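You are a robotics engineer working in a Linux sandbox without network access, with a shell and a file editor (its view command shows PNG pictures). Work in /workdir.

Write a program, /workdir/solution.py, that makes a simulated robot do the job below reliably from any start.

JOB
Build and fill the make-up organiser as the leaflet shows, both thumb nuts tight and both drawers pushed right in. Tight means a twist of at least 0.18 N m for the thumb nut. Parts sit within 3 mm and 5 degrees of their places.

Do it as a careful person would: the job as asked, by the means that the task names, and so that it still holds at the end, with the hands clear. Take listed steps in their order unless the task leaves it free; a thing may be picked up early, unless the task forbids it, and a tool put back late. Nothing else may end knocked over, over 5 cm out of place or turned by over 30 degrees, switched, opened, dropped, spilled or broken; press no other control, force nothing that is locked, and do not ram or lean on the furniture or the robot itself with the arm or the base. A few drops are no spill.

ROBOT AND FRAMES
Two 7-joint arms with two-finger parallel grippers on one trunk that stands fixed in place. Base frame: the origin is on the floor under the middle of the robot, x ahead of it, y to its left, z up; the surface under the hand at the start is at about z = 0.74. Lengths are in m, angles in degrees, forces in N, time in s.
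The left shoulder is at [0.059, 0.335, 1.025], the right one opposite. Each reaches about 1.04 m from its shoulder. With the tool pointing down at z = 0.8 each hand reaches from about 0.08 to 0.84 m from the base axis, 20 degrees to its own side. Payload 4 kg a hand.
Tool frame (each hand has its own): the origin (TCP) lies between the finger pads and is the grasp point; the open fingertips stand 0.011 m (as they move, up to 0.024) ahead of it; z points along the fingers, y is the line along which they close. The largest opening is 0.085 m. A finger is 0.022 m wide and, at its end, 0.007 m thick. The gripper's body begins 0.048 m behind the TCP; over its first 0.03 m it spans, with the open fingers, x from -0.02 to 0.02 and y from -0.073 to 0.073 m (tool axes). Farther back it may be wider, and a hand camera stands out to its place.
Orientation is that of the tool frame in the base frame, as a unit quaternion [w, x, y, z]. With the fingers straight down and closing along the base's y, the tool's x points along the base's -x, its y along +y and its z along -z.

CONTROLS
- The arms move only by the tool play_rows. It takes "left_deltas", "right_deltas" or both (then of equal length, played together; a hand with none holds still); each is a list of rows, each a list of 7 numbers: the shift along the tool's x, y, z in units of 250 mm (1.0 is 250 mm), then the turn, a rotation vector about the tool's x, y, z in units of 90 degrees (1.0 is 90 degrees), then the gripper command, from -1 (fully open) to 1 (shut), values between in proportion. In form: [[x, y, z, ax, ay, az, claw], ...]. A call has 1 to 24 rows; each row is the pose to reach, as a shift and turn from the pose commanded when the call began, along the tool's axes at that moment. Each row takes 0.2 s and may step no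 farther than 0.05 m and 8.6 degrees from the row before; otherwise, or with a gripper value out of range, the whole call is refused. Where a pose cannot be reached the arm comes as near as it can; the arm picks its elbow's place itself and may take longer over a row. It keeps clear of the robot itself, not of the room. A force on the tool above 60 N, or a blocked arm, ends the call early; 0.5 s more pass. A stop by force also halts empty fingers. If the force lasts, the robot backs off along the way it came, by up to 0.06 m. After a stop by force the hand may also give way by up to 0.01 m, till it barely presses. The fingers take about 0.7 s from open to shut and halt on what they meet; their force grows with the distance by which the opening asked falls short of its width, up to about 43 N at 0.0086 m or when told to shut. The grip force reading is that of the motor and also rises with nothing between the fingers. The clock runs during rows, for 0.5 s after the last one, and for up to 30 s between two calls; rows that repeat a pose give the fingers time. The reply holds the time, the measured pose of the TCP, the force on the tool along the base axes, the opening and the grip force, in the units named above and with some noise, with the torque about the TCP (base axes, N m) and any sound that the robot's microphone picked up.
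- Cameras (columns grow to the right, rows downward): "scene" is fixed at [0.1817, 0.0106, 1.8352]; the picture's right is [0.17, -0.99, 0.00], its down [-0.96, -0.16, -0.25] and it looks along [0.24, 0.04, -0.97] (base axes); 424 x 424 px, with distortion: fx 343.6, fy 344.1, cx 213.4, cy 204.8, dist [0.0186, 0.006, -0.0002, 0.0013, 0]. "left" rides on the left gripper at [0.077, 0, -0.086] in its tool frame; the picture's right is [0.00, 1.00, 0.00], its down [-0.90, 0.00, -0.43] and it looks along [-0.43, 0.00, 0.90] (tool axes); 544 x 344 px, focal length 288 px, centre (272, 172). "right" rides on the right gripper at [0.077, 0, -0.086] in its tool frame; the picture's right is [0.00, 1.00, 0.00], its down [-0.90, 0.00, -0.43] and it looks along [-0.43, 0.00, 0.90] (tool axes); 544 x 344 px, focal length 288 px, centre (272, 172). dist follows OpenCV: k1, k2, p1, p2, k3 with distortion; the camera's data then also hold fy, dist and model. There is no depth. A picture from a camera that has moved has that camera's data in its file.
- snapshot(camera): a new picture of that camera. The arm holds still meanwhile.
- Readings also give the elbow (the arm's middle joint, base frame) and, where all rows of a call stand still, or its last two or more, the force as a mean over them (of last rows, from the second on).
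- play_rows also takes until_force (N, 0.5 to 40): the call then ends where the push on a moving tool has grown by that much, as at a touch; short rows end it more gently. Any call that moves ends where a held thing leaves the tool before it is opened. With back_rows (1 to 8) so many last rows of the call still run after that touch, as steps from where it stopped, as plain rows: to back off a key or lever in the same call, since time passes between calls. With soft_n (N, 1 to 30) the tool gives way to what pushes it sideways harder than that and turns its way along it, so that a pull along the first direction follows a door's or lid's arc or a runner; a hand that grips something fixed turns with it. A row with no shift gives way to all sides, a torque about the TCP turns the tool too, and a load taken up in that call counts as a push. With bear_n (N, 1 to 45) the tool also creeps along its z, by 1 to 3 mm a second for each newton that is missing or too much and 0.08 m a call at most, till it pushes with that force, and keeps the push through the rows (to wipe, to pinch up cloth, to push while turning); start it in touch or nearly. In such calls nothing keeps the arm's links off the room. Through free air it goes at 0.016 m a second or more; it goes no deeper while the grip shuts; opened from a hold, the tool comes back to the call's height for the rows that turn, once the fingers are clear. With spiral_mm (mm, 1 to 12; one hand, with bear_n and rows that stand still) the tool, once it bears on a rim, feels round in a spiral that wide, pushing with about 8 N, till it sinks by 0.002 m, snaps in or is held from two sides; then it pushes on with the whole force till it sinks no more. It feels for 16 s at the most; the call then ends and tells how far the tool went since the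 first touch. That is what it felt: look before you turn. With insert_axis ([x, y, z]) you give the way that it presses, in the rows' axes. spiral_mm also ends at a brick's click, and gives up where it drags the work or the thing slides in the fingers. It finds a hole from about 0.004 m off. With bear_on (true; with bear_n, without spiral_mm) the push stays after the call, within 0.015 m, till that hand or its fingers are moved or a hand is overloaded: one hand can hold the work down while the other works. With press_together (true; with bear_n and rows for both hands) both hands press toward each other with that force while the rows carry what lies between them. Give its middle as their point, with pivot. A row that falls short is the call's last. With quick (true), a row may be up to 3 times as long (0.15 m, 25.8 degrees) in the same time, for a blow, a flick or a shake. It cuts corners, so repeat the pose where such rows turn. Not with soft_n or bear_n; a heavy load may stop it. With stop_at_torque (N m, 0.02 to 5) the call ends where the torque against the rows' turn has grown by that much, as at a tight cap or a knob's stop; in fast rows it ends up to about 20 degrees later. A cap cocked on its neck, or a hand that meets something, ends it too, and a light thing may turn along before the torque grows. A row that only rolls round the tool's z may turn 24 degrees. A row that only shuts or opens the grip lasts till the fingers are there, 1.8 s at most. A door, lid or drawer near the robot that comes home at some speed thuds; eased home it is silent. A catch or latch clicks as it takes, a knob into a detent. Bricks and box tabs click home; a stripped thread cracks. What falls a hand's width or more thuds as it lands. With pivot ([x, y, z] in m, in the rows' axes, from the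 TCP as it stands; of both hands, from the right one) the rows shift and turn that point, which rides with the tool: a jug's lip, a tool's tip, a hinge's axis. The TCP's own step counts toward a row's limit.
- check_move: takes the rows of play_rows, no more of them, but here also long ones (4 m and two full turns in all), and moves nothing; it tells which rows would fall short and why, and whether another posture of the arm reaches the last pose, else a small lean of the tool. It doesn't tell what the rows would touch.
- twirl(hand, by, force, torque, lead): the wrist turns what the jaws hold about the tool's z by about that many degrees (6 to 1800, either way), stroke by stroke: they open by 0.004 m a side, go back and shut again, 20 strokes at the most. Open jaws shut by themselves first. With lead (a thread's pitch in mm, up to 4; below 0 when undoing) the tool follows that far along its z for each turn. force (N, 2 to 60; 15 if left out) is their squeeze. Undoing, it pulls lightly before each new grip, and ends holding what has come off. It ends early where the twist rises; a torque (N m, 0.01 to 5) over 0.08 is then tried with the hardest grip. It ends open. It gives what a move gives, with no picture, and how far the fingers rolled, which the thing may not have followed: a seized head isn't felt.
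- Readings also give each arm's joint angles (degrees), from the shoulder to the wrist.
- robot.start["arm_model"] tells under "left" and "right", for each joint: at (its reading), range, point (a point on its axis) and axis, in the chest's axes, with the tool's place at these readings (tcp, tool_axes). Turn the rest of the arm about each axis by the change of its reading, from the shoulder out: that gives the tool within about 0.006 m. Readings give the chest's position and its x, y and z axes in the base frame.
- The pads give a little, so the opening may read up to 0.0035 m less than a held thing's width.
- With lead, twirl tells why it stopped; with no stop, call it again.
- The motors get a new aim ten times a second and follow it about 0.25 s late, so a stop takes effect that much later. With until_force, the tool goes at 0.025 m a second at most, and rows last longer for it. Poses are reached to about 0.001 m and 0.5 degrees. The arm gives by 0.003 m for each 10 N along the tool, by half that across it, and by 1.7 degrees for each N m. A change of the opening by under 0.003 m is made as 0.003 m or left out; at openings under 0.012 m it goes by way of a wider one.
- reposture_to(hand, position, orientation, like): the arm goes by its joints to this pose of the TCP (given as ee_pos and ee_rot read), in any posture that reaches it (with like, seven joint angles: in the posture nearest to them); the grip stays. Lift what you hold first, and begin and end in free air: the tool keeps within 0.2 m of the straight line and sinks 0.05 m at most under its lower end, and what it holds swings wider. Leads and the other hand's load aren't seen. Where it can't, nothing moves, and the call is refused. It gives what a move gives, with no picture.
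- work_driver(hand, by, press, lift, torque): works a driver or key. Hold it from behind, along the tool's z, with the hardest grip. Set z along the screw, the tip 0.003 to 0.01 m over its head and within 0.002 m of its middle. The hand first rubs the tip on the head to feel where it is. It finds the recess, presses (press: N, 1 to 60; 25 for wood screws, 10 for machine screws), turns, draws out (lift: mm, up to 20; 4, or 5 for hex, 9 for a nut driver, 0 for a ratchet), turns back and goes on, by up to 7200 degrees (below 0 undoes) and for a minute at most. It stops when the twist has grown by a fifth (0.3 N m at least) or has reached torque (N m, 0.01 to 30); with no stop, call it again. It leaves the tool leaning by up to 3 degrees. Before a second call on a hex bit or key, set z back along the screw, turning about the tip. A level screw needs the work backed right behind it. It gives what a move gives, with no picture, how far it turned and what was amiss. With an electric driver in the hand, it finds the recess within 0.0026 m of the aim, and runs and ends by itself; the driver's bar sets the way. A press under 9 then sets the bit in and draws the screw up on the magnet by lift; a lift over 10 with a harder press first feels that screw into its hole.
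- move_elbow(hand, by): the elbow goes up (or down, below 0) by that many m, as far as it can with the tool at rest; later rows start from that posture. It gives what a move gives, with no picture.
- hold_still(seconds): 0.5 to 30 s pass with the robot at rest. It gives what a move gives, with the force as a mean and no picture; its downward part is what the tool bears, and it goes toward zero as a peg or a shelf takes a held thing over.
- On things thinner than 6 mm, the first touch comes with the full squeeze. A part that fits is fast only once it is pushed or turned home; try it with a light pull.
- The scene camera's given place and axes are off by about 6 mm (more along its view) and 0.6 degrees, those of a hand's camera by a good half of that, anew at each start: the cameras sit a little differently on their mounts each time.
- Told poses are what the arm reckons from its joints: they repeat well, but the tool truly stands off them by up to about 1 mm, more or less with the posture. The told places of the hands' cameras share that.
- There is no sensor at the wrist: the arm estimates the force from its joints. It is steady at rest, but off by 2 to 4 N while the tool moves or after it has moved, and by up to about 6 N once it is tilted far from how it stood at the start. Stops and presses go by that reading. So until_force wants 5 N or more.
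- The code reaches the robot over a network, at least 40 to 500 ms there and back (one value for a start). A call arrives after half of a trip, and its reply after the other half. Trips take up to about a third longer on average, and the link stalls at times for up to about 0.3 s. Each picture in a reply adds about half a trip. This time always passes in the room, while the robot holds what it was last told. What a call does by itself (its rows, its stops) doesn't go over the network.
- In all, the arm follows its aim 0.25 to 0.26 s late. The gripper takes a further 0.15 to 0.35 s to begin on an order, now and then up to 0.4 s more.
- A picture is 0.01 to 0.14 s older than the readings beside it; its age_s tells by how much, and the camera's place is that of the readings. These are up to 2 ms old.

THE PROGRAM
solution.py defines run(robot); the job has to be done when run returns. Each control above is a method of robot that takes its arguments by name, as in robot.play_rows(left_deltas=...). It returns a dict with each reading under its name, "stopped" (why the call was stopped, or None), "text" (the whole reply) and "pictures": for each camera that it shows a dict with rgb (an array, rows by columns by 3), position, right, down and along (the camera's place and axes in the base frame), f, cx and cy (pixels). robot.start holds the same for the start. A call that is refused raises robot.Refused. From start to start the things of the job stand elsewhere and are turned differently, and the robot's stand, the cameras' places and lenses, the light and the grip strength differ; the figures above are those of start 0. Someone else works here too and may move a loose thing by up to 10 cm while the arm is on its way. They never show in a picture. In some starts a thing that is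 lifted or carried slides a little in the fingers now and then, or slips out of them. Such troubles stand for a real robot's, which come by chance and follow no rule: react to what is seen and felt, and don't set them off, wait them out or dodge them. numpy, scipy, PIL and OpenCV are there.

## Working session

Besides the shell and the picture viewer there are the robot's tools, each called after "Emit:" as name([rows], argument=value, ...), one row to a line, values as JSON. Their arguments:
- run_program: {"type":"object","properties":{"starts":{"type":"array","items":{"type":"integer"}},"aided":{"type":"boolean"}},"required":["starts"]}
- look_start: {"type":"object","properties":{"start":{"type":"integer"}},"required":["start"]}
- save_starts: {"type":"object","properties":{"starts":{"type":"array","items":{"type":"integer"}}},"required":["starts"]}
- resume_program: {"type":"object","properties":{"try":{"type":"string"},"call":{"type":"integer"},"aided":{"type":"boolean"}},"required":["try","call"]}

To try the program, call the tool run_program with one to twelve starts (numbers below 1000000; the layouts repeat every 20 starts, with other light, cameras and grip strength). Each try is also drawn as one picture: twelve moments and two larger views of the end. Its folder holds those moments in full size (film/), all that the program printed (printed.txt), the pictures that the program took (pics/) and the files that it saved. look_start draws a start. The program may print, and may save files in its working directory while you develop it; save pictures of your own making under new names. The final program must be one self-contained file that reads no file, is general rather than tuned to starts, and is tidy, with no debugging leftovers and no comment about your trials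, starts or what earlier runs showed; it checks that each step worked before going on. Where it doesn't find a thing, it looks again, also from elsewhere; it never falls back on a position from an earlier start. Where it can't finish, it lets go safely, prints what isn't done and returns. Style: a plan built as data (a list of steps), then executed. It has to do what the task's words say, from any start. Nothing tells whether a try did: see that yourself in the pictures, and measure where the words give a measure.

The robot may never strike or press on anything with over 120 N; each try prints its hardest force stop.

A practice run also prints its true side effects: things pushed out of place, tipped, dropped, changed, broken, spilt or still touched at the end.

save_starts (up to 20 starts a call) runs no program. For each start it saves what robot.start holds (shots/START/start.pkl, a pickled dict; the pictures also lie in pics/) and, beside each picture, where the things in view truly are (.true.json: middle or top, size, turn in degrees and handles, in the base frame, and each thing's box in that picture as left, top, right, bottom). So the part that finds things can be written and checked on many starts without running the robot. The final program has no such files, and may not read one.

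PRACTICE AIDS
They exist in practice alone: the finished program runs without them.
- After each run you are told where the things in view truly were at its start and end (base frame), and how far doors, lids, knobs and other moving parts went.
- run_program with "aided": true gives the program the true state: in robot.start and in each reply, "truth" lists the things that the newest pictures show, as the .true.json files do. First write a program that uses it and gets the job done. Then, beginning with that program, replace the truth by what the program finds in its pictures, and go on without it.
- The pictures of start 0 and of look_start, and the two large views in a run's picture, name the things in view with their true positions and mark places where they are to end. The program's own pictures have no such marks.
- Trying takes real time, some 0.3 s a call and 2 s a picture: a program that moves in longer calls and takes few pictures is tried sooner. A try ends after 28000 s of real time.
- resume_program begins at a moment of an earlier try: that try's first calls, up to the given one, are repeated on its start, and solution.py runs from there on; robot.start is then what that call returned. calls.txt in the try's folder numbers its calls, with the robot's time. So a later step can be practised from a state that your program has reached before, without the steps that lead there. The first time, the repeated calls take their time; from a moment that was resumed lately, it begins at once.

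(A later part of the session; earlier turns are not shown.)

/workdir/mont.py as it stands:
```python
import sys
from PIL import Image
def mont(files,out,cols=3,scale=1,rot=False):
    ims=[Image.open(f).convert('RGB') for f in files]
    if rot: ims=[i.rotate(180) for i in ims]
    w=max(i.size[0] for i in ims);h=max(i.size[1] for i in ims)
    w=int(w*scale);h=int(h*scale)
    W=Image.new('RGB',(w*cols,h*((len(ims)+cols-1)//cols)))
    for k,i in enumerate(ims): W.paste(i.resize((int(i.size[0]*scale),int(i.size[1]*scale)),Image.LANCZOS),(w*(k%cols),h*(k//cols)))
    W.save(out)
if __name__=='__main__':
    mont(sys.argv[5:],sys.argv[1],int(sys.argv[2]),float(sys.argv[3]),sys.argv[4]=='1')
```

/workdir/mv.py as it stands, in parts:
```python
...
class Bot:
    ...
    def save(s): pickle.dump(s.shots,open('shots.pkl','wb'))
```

View /workdir/tmp/m.png

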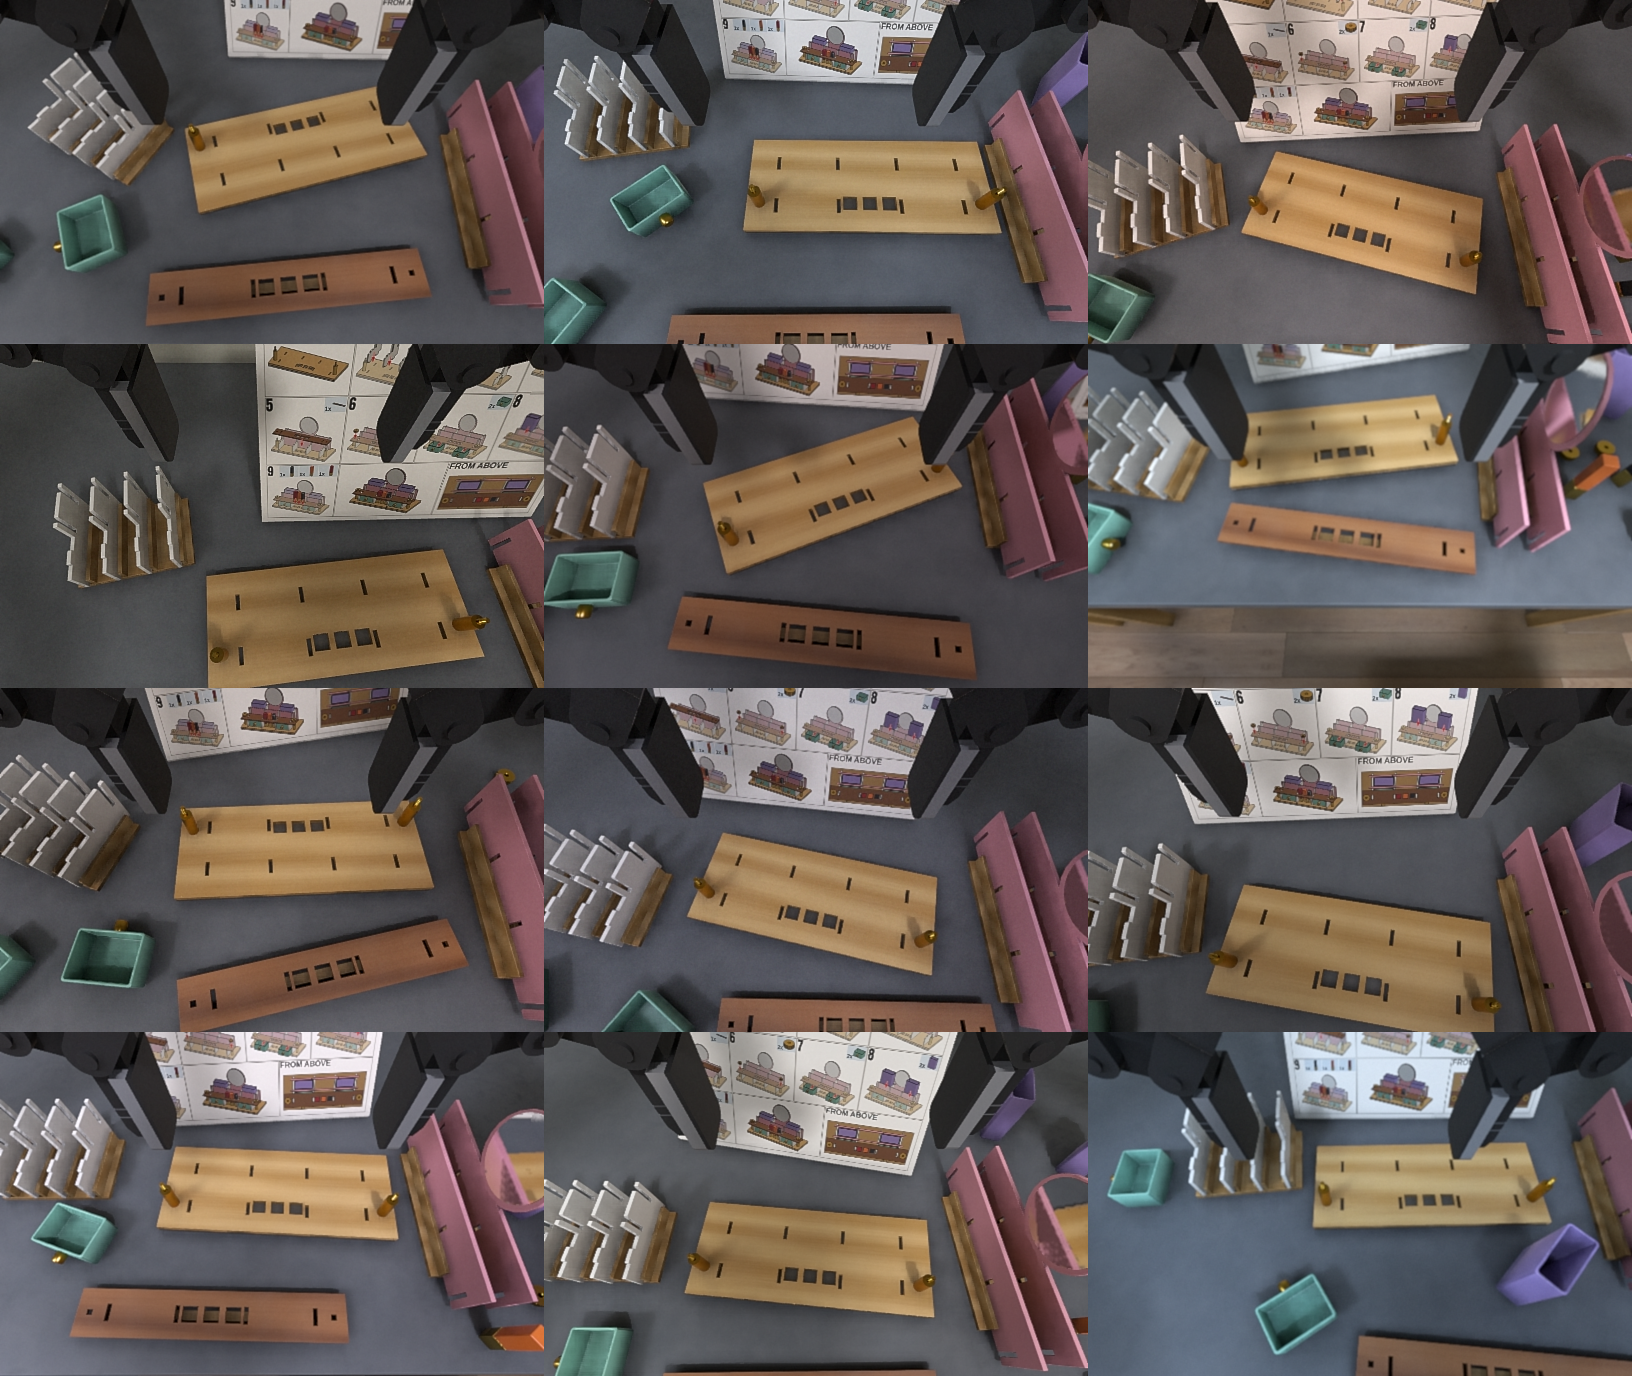

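View /workdir/tmp/m2.png

```text
The path /workdir/tmp/m2.png does not exist. Please provide a valid path.
```

View /workdir/tmp/m3.png

```text
The path /workdir/tmp/m3.png does not exist. Please provide a valid path.
```

```bash
cd /workdir; sed -n 1,9p runs/003_start0/printed.txt; sed -n 20,30p runs/003_start0/calls.txt; python3 -c "
import pickle
S=pickle.load(open('runs/003_start0/shots.pkl','rb'))
print(S[0]['read'].keys(), S[0]['read']['text'])
for i,s in enumerate(S):
    print(i,s['hand'],s['position'],s['along'])
from PIL import Image
for i,s in enumerate(S): Image.fromarray(s['rgb']).save(f'tmp/e{i:02d}.png')
from mont import mont
mont([f'tmp/e{i:02d}.png' for i in range(0,12)],'tmp/m.png',3,1,True)
"
```

```text
short left [ 2.12339146e-04 -1.05500000e-01 -1.67406364e-05] clock: 35.9
left_ee_pos: [0.2814, 0.1445, 0.8358]
left_ee_rot: [0.173, -0.001, 0.985, 0.001]
left_ft_force: [-0.4, 0.1, -0.1]
left_wrist_torque: [0.14, -0.18, 0.04]
left_finger_gap: 0.0851
left_finger_force: 0.0
left_joint angles: [44.3, 18.3, -16.6, 144.7, 73.0, 23.4, 50.7]
left_elbow: [0.1569, 0.2
20 27.1 s play_rows
21 27.5 s snapshot
22 29.3 s play_rows
23 29.8 s snapshot
24 32.8 s play_rows
25 33.2 s snapshot
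26 35.9 s play_rows
27 36.3 s snapshot
28 39.2 s play_rows
29 39.6 s snapshot
30 42.1 s play_rows
dict_keys(['stopped', 'text', 'taken', 'truth']) taken
0 left [0.5161 0.1508 1.0501] [-2.5e-03  4.0e-04 -1.0e+00]
1 left [0.536  0.0321 0.9406] [ 0.0888  0.0264 -0.9957]
2 left [0.499  0.1452 0.9393] [ 0.0885  0.0267 -0.9957]
3 left [0.4621 0.2596 0.9395] [ 0.0888  0.0264 -0.9957]
4 left [ 0.395  -0.0364  0.9009] [ 0.678   0.2194 -0.7015]
5 left [0.3515 0.0968 0.9007] [ 0.678   0.2197 -0.7015]
6 left [0.3083 0.2302 0.9008] [ 0.6778  0.2195 -0.7018]
7 left [0.3224 0.1289 1.0505] [ 1.8e-03 -1.0e-04 -1.0e+00]
8 left [0.304  0.0088 0.9292] [ 0.0972  0.0016 -0.9953]
9 left [0.3042 0.1291 0.9293] [ 9.750e-02  8.000e-04 -9.952e-01]
10 left [0.3044 0.2484 0.9295] [ 0.0972  0.0011 -0.9953]
11 left [0.1785 0.0085 0.8906] [ 0.7143 -0.0048 -0.6999]
12 left [0.1794 0.143  0.8906] [ 0.7123  0.0022 -0.7019]
13 left [0.3034 0.2602 0.9302] [ 0.0097 -0.0039 -1.    ]
14 left [0.3392 0.3853 0.93  ] [ 0.0105 -0.0031 -1.    ]
15 left [0.2099 0.2962 0.9154] [ 5.321e-01  6.000e-04 -8.467e-01]
16 left [0.2454 0.4217 0.9059] [ 5.355e-01 -5.000e-04 -8.445e-01]
17 left [0.5728 0.3856 0.9617] [-0.1667 -0.0016 -0.986 ]
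18 left [0.4763 0.3881 0.9557] [ 0.2709 -0.0174 -0.9624]
19 left [0.3922 0.3903 0.9112] [ 0.6513 -0.0247 -0.7584]
20 left [0.4613 0.4829 0.9279] [ 0.3558 -0.3926 -0.8481]
21 left [0.4519 0.4892 0.9185] [ 0.3928 -0.4226 -0.8168]
22 left [0.4415 0.4944 0.9097] [ 0.4354 -0.4528 -0.7781]
23 left [0.4272 0.3756 0.9279] [ 0.5044  0.0893 -0.8588]
24 left [0.6266 0.1315 0.9024] [-0.111   0.8105 -0.5752]
25 right [ 0.4001 -0.106   1.1799] [ 1.1e-03 -6.0e-04 -1.0e+00]
26 right [ 0.3937 -0.1112  1.1626] [ 0.0027  0.0021 -1.    ]
27 right [ 0.3047 -0.3077  1.0502] [ 0.2767  0.5906 -0.758 ]
28 right [ 0.2773 -0.3675  0.9691] [ 0.372   0.7916 -0.4847]
29 right [ 0.2588 -0.3193  0.949 ] [ 0.3584  0.7708 -0.5268]
30 right [ 0.4102 -0.3706  0.9498] [ 0.3571  0.7712 -0.5269]
31 right [ 0.2831 -0.2562  0.9461] [ 0.1105  0.0106 -0.9938]
32 right [ 0.1993 -0.2265  0.9283] [ 0.5489 -0.149  -0.8225]
33 right [ 0.2919 -0.3137  0.9767] [ 0.5486 -0.1481 -0.8229]
34 right [ 0.4289 -0.3626  1.0148] [-0.071   0.0742 -0.9947]
35 right [ 0.536  -0.4539  0.9984] [-0.0795  0.0733 -0.9941]
36 right [ 0.6077 -0.3861  0.9971] [-0.0684  0.0709 -0.9951]
37 right [ 0.4829 -0.3068  0.9429] [ 0.553  -0.3216 -0.7686]
38 left [0.6124 0.2859 0.8578] [ 0.1799  0.8055 -0.5647]
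39 left [0.5467 0.27   0.7841] [ 0.4139  0.8573 -0.3061]
40 left [0.5684 0.2747 0.7768] [ 0.41    0.8516 -0.3266]
41 left [0.486  0.1303 0.906 ] [ 0.1398 -0.7813 -0.6083]
```

View /workdir/tmp/m.png

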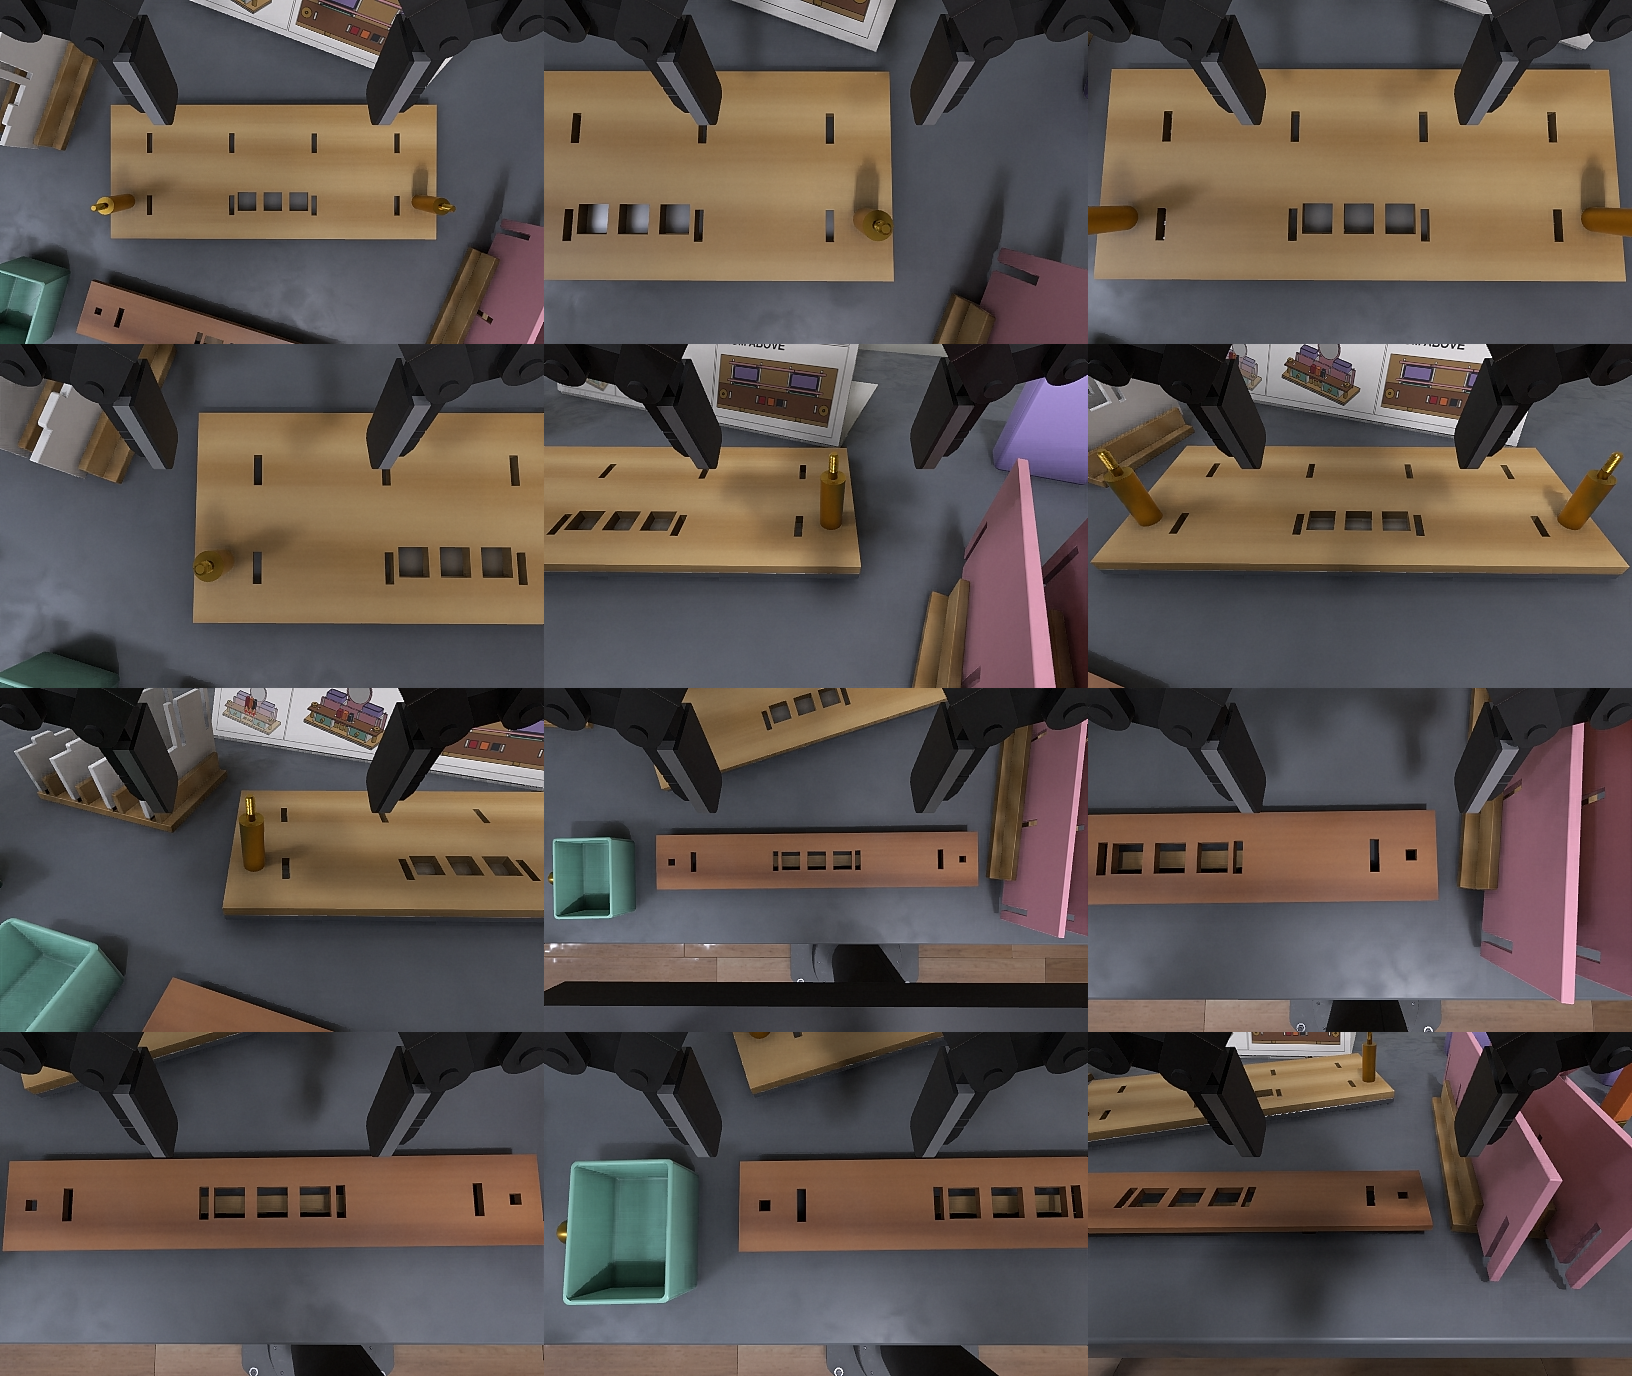

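```bash
cd /workdir; python3 -c "
from mont import mont
mont([f'tmp/e{i:02d}.png' for i in (13,14,15,16,17,18,19,20,22,23,24,41)],'tmp/m2.png',3,1,True)
mont([f'tmp/e{i:02d}.png' for i in range(25,37)],'tmp/m3.png',3,1,True)
"
```

```text
(no output)
```

View /workdir/tmp/m2.png

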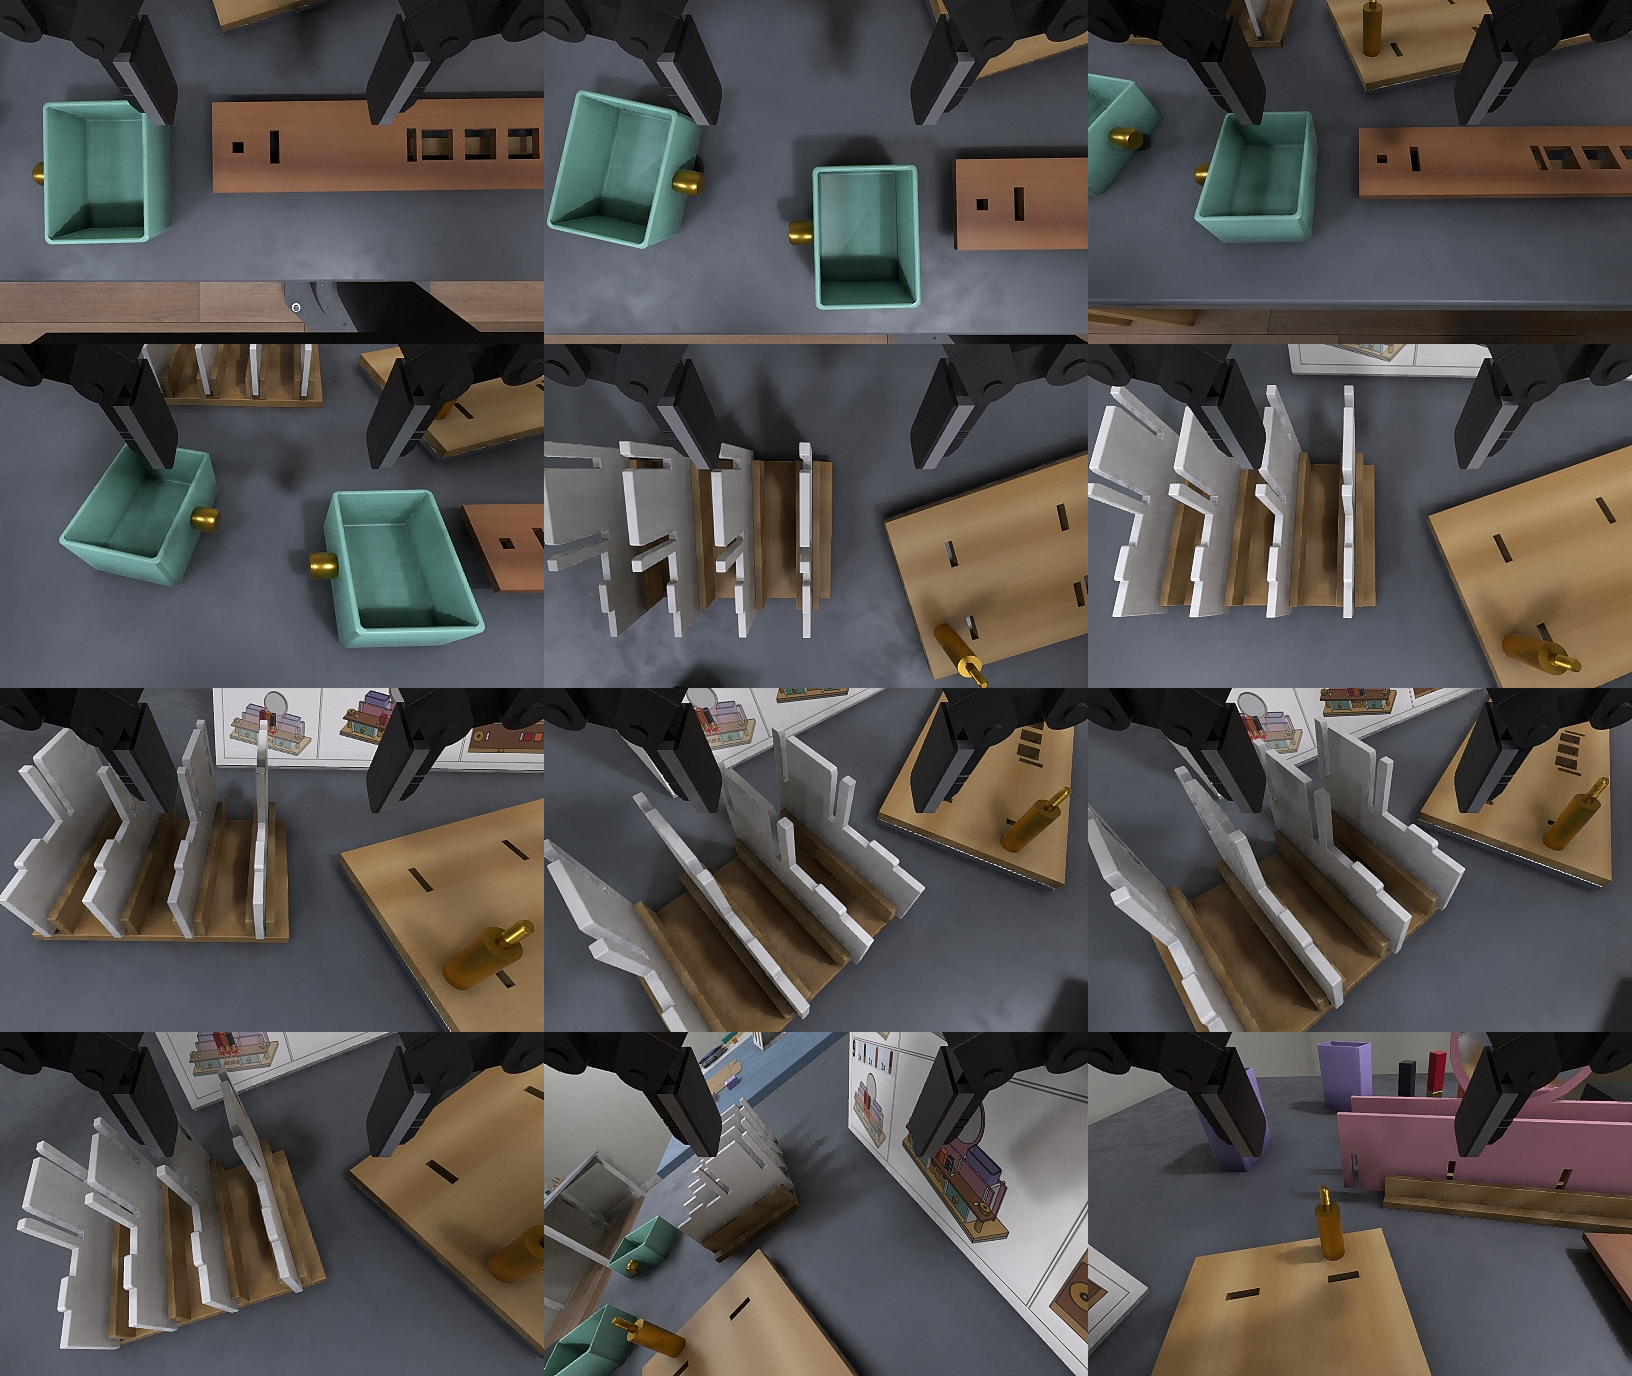

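View /workdir/tmp/m3.png

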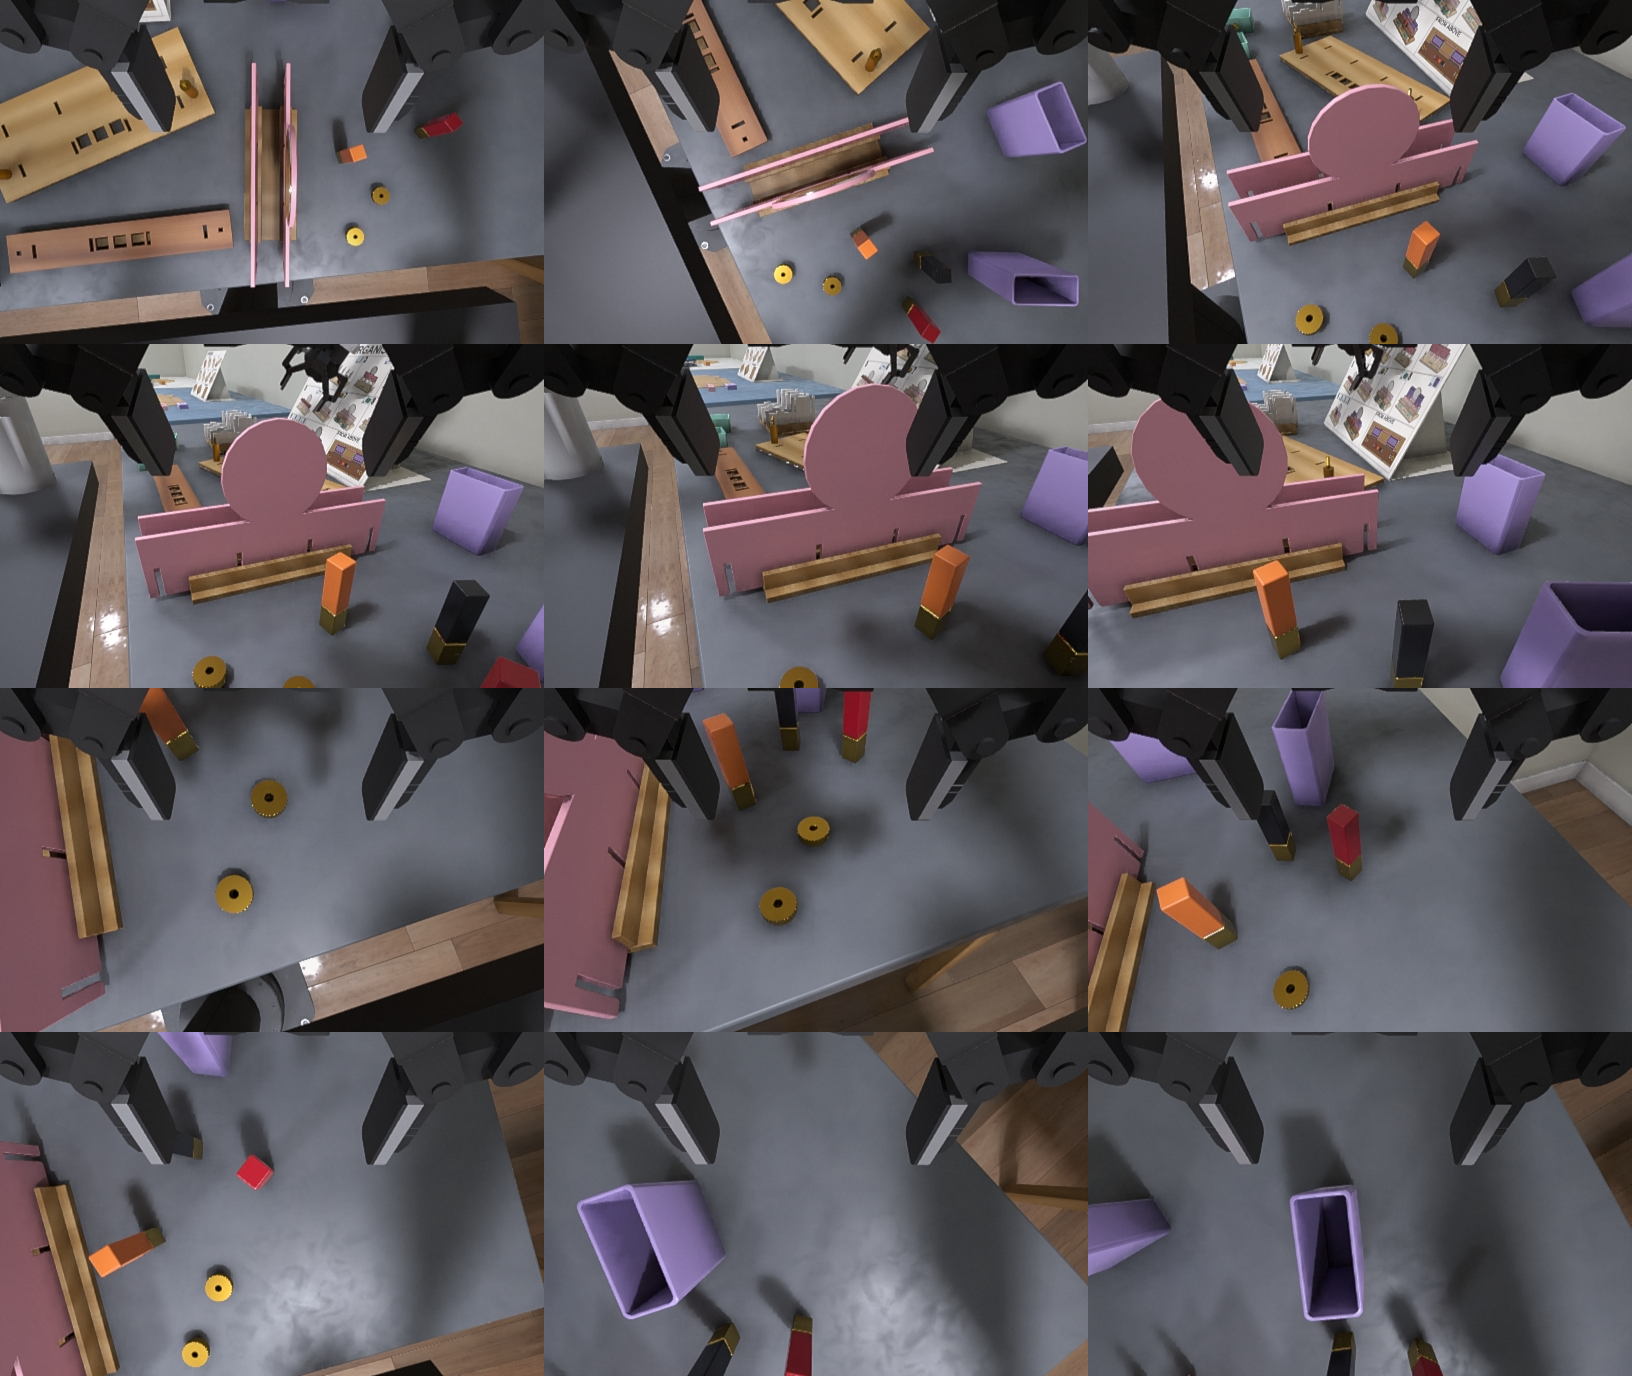

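```bash
cd /workdir; cat > rect.py <<'E'
import numpy as np, cv2, pickle
from PIL import Image
def proj(pic,P):
    R=np.array([pic['right'],pic['down'],pic['along']]); q=(P-np.array(pic['position']))@R.T
    return np.stack([pic['f']*q[...,0]/q[...,2]+pic['cx']-.5,pic['f']*q[...,1]/q[...,2]+pic['cy']-.5],-1)
def rect(pic,o,u,v,ur,vr,s=5,grid=10):
    U,V=np.meshgrid(np.arange(ur[0],ur[1],1/s),np.arange(vr[1],vr[0],-1/s))
    P=np.array(o)+U[...,None]*np.array(u)/1000+V[...,None]*np.array(v)/1000
    m=proj(pic,P).astype(np.float32)
    im=cv2.remap(pic['rgb'],m[...,0],m[...,1],cv2.INTER_CUBIC).copy()
    for a in range(int(np.ceil(ur[0]/grid))*grid,ur[1],grid):
        x=int((a-ur[0])*s); cv2.line(im,(x,0),(x,8),(255,255,0),1); 
        if a%(2*grid)==0: cv2.putText(im,str(a),(x-10,22),0,0.4,(255,255,0),1)
        for b in range(int(np.ceil(vr[0]/grid))*grid,vr[1],grid):
            y=int((vr[1]-b)*s); im[y-1:y+1,x-1:x+1]=(0,255,255)
    for b in range(int(np.ceil(vr[0]/grid))*grid,vr[1],grid):
        y=int((vr[1]-b)*s); cv2.putText(im,str(b),(2,y+4),0,0.4,(255,255,0),1)
    return im
E
python3 -c "
from rect import *
S=pickle.load(open('runs/003_start0/shots.pkl','rb'))
a=np.radians(-72);u=[np.cos(a),np.sin(a),0];v=[-np.sin(a),np.cos(a),0]
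A=rect(S[0],[.516,.152,.752],u,v,(-175,175),(-75,75),4.5)
a=np.radians(-89);u=[np.cos(a),np.sin(a),0];v=[-np.sin(a),np.cos(a),0]
B=rect(S[9],[.322,.13,.756],u,v,(-175,175),(-35,35),4.5)
Image.fromarray(np.vstack([A,B])).save('tmp/m.png')
from scipy.spatial.transform import Rotation as Rot
import json
for s in range(6):
  st=pickle.load(open(f'shots/{s}/start.pkl','rb'))
  for h in ('left','right'):
    q=st[h+'_ee_rot'];R=Rot.from_quat(q[1:]+q[:1]).as_matrix();p=st['pictures'][h]
    print(s,h,np.round(R.T@(np.array(p['position'])-st[h+'_ee_pos']),4),np.round(R.T@p['along'],4),np.round(R.T@p['right'],4))
"
```

```text
0 left [ 0.0772 -0.0009 -0.0863] [-0.4301 -0.0018  0.9028] [-5.0e-04  1.0e+00  1.7e-03]
0 right [ 0.0764 -0.001  -0.0862] [-4.297e-01 -5.000e-04  9.031e-01] [4.e-04 1.e+00 7.e-04]
1 left [ 0.0772  0.0013 -0.0862] [-4.317e-01  5.000e-04  9.020e-01] [ 1.e-04  1.e+00 -5.e-04]
1 right [ 0.0777  0.0007 -0.0867] [-0.4309  0.0013  0.9024] [ 9.e-04  1.e+00 -9.e-04]
2 left [ 0.0774  0.0011 -0.0861] [-0.4301  0.      0.9028] [0.e+00 1.e+00 1.e-04]
2 right [ 0.077   0.0011 -0.0865] [-4.296e-01 -8.000e-04  9.030e-01] [-1.4e-03  1.0e+00  2.0e-04]
3 left [ 0.0781 -0.0001 -0.0861] [-4.299e-01 -2.000e-04  9.029e-01] [-8.e-04  1.e+00 -2.e-04]
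3 right [ 0.0774 -0.0007 -0.0864] [-4.306e-01  5.000e-04  9.026e-01] [-2.e-04  1.e+00 -7.e-04]
4 left [ 0.0753 -0.0006 -0.0861] [-0.431  -0.0013  0.9023] [4.0e-04 1.0e+00 1.5e-03]
4 right [ 0.0761  0.     -0.0868] [-0.4302 -0.001   0.9028] [0.0023 1.     0.0022]
5 left [ 0.0761  0.0007 -0.0861] [-4.303e-01  4.000e-04  9.028e-01] [ 5.e-04  1.e+00 -2.e-04]
5 right [ 0.0766  0.0009 -0.0861] [-0.4314  0.0011  0.9021] [ 7.e-04  1.e+00 -9.e-04]
```

View /workdir/tmp/m.png

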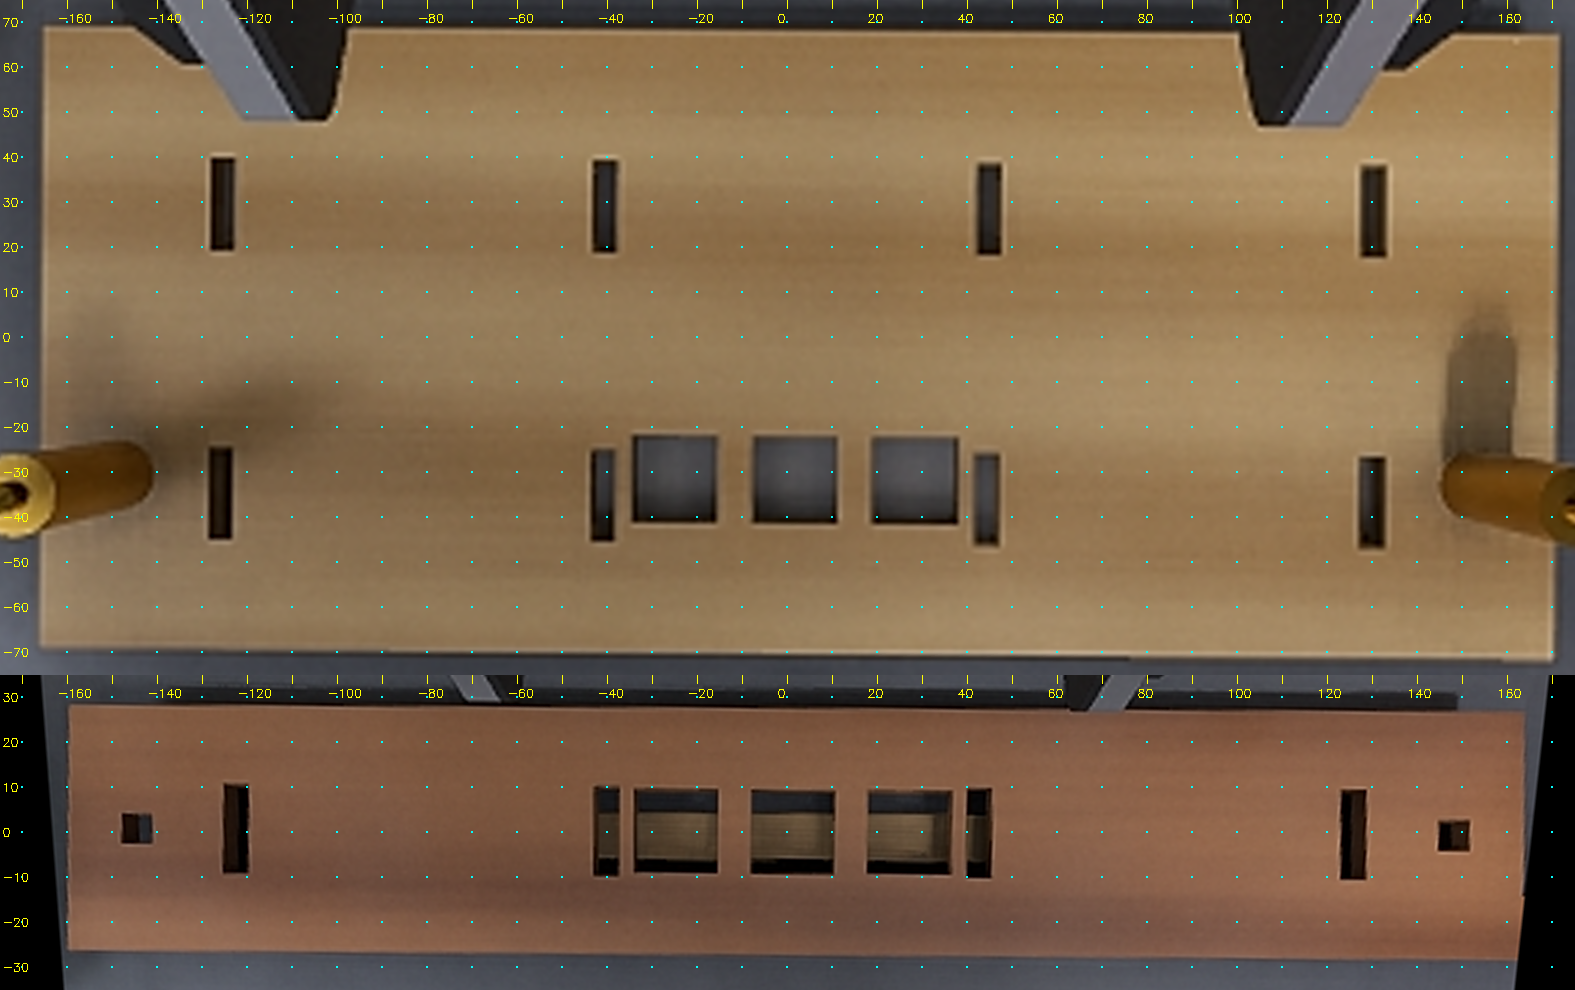

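```bash
mkdir -p /workdir/src && cd /workdir/src && cat > a_geom.py <<'E'
import numpy as np
import cv2
from scipy.spatial.transform import Rotation

MM = 0.001
HANDS = ("left", "right")


# ---------------------------------------------------------------- geometry

def rot(axis, degrees):
    return Rotation.from_euler(axis, degrees, degrees=True).as_matrix()


def frame(position=(0, 0, 0), rotation=None):
    pose = np.eye(4)
    pose[:3, 3] = position
    if rotation is not None:
        pose[:3, :3] = rotation
    return pose


def shift(x=0.0, y=0.0, z=0.0):
    return frame((x, y, z))


def turn(axis, degrees):
    return frame(rotation=rot(axis, degrees))


def flat(x, y, z, yaw):
    return frame((x, y, z), rot("z", yaw))


def inv(pose):
    return frame(-pose[:3, :3].T @ pose[:3, 3], pose[:3, :3].T)


def apply(pose, points):
    return np.asarray(points) @ pose[:3, :3].T + pose[:3, 3]


def from_vector(vector):
    return frame(vector[:3], cv2.Rodrigues(np.array(vector[3:], float))[0])


def to_vector(pose):
    return np.r_[pose[:3, 3], Rotation.from_matrix(pose[:3, :3]).as_rotvec()]


def yaw_of(pose):
    return np.degrees(np.arctan2(pose[1, 0], pose[0, 0]))


def wrap(degrees, period=360.0):
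    return (degrees + period / 2) % period - period / 2


def apart(a, b):
    """Distance (m) and angle (degrees) between two poses."""
    step = to_vector(inv(a) @ b)
    return np.linalg.norm(step[:3]), np.degrees(np.linalg.norm(step[3:]))


def unit(vector):
    return vector / (np.linalg.norm(vector, axis=-1, keepdims=True) + 1e-12)


DOWN = turn("y", 180)
E
cat > ../dev_kin.py <<'E'
import sys; sys.path.insert(0,'/workdir/src')
from a_geom import *
import pickle
st=pickle.load(open('/workdir/shots/0/start.pkl','rb'))
for h in HANDS:
    m=st['arm_model'][h]
    def fk(q):
        T=np.eye(4); pts=[];axs=[]
        for i in range(7):
            a=unit(np.array(m['axis'][i]));p=np.array(m['point'][i])
            pts.append(apply(T,p));axs.append(T[:3,:3]@a)
            R=cv2.Rodrigues(a*np.radians(q[i]-m['at'][i]))[0]
            T=T@frame(p-R@p,R)
        return T@frame(m['tcp'],np.array(m['tool_axes']).T),np.array(pts),np.array(axs)
    np.set_printoptions(precision=4,suppress=True)
    T,p,a=fk(np.zeros(7)); print(T);print(np.c_[p,a])
    print(fk([-2.2, 20.1, -40.0, 76.7, 12.9, 87.6, 143.3])[0])
E
python3 ../dev_kin.py; python3 - <<'E'
import pickle
for s in range(20):
    st=pickle.load(open(f'/workdir/shots/{s}/start.pkl','rb'))
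    print(s,st['left_joint angles'],st['right_joint angles'],st['arm_model']['left']['point'][0],st['arm_model']['right']['point'][0])
E
```

```text
[[-1.      0.0002 -0.      0.0599]
 [-0.0002 -1.      0.0001  0.3287]
 [-0.      0.0001  1.      1.0446]
 [ 0.      0.      0.      1.    ]]
[[ 0.06    0.33   -0.1284  0.      0.     -1.    ]
 [ 0.06    0.3354  0.     -0.0001  1.      0.    ]
 [ 0.06    0.3417  0.2104 -0.     -0.      1.    ]
 [ 0.06    0.3354  0.4208 -0.0001  1.     -0.    ]
 [ 0.06    0.329   0.6291 -0.      0.      1.    ]
 [ 0.06    0.3288  0.7351 -0.0001  1.     -0.0001]
 [ 0.06    0.3287  0.9026 -0.      0.0001  1.    ]]
[[-1.     -0.0024  0.0027  0.4496]
 [-0.0024  1.      0.0008  0.1501]
 [-0.0027  0.0008 -1.      0.0758]
 [ 0.      0.      0.      1.    ]]
[[-1.     -0.0002  0.0002  0.0601]
 [ 0.0002 -1.      0.0001 -0.3287]
 [ 0.0002  0.0001  1.      1.0446]
 [ 0.      0.      0.      1.    ]]
[[ 0.06   -0.33   -0.1284  0.      0.      1.    ]
 [ 0.06   -0.3354  0.      0.0001  1.      0.    ]
 [ 0.06   -0.3417  0.2104 -0.0001 -0.     -1.    ]
 [ 0.06   -0.3354  0.4207  0.0001  1.      0.    ]
 [ 0.06   -0.3291  0.6291 -0.0001  0.     -1.    ]
 [ 0.06   -0.3289  0.7351  0.0002  1.      0.    ]
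 [ 0.06   -0.3287  0.9025 -0.0002 -0.0001 -1.    ]]
[[-1.      0.0025  0.0026  0.4497]
 [ 0.0025  1.     -0.0009 -0.1502]
 [-0.0026 -0.0009 -1.      0.0758]
 [ 0.      0.      0.      1.    ]]
0 [-8.9, 26.3, -37.2, 83.5, 16.0, 75.6, 150.4] [-36.9, 39.4, -66.4, 82.9, 36.1, 81.0, 149.9] [0.06, 0.33, -0.1284] [0.06, -0.33, -0.1284]
1 [2.0, 21.0, -36.9, 84.8, 12.7, 78.4, 140.4] [-43.3, 33.3, -82.9, 86.4, 33.1, 89.1, 141.2] [0.06, 0.33, -0.1284] [0.06, -0.33, -0.1284]
2 [6.7, 20.1, -30.1, 84.6, 10.1, 78.0, 142.6] [-32.7, 36.3, -56.9, 83.4, 30.6, 76.9, 154.0] [0.06, 0.33, -0.1284] [0.06, -0.33, -0.1284]
3 [32.6, 42.4, -7.1, 36.3, 4.9, 101.5, 143.0] [28.9, 38.9, 69.8, 81.2, -36.3, 84.4, -140.1] [0.06, 0.33, -0.1284] [0.06, -0.33, -0.1284]
4 [-24.7, 24.7, -46.8, 79.2, 17.7, 83.7, 158.6] [-13.0, 15.6, -46.2, 86.2, 11.3, 83.0, 146.5] [0.06, 0.33, -0.1284] [0.06, -0.33, -0.1284]
5 [-5.1, 27.6, -36.0, 80.3, 16.2, 77.1, 148.7] [-27.0, 28.2, -60.7, 83.5, 24.5, 82.5, 146.1] [0.06, 0.33, -0.1284] [0.06, -0.33, -0.1284]
6 [10.0, 23.4, -30.7, 82.9, 12.0, 77.0, 138.7] [-22.6, 18.2, -59.1, 88.0, 15.7, 82.6, 142.7] [0.06, 0.33, -0.1284] [0.06, -0.33, -0.1284]
7 [38.7, 17.7, -5.2, 89.1, 1.7, 73.3, 135.9] [23.3, 23.7, 52.1, 92.6, -19.4, 73.1, -147.8] [0.06, 0.33, -0.1284] [0.06, -0.33, -0.1284]
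8 [16.3, 35.0, -25.5, 55.8, 14.3, 91.6, 142.6] [-37.8, 30.8, -76.4, 82.2, 29.9, 89.8, 143.4] [0.06, 0.33, -0.1284] [0.06, -0.33, -0.1284]
9 [14.1, 36.1, -29.7, 58.8, 16.9, 88.9, 140.6] [-42.9, 37.0, -84.8, 90.1, 36.9, 86.8, 137.0] [0.06, 0.33, -0.1284] [0.06, -0.33, -0.1284]
10 [1.0, 23.6, -42.2, 82.1, 15.7, 80.3, 136.6] [30.0, 27.0, 52.2, 87.4, -21.7, 76.1, -155.5] [0.06, 0.33, -0.1284] [0.06, -0.33, -0.1284]
11 [-2.9, 18.2, -40.0, 81.5, 11.7, 84.4, 143.3] [-16.5, 30.5, -50.1, 86.2, 23.8, 74.4, 143.8] [0.06, 0.33, -0.1284] [0.06, -0.33, -0.1284]
12 [-43.9, 29.4, -75.6, 90.7, 28.7, 82.3, 146.1] [-7.2, 31.4, -43.6, 79.9, 21.6, 77.1, 143.1] [0.06, 0.33, -0.1284] [0.06, -0.33, -0.1284]
13 [-6.0, 14.2, -36.7, 85.5, 8.5, 83.1, 149.0] [-36.2, 38.9, -80.0, 90.3, 38.6, 83.5, 133.8] [0.06, 0.33, -0.1284] [0.06, -0.33, -0.1284]
14 [-14.1, 18.5, -52.4, 82.8, 14.7, 85.8, 142.0] [-41.9, 37.9, -84.3, 90.8, 37.8, 85.9, 135.8] [0.06, 0.33, -0.1284] [0.06, -0.33, -0.1284]
15 [50.3, 20.5, 7.2, 85.5, -2.6, 74.1, 137.2] [-52.6, 37.0, -92.5, 92.3, 37.0, 89.6, 139.2] [0.06, 0.33, -0.1284] [0.06, -0.33, -0.1284]
16 [-5.9, 30.4, -39.8, 81.5, 19.6, 75.1, 145.0] [-28.4, 29.3, -64.1, 83.1, 26.3, 83.7, 144.4] [0.06, 0.33, -0.1284] [0.06, -0.33, -0.1284]
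17 [35.2, 25.5, -18.6, 84.8, 8.4, 71.1, 125.1] [18.7, 14.3, 53.4, 87.6, -11.5, 83.9, -145.0] [0.06, 0.33, -0.1284] [0.06, -0.33, -0.1284]
18 [15.3, 22.0, -23.3, 79.1, 8.6, 80.5, 141.4] [-47.7, 38.5, -89.3, 93.0, 38.6, 87.1, 136.4] [0.06, 0.33, -0.1284] [0.06, -0.33, -0.1284]
19 [-8.4, 27.2, -39.1, 81.3, 17.2, 77.5, 148.7] [-15.4, 31.2, -50.4, 85.0, 24.4, 75.1, 142.8] [0.06, 0.33, -0.1284] [0.06, -0.33, -0.1284]
```

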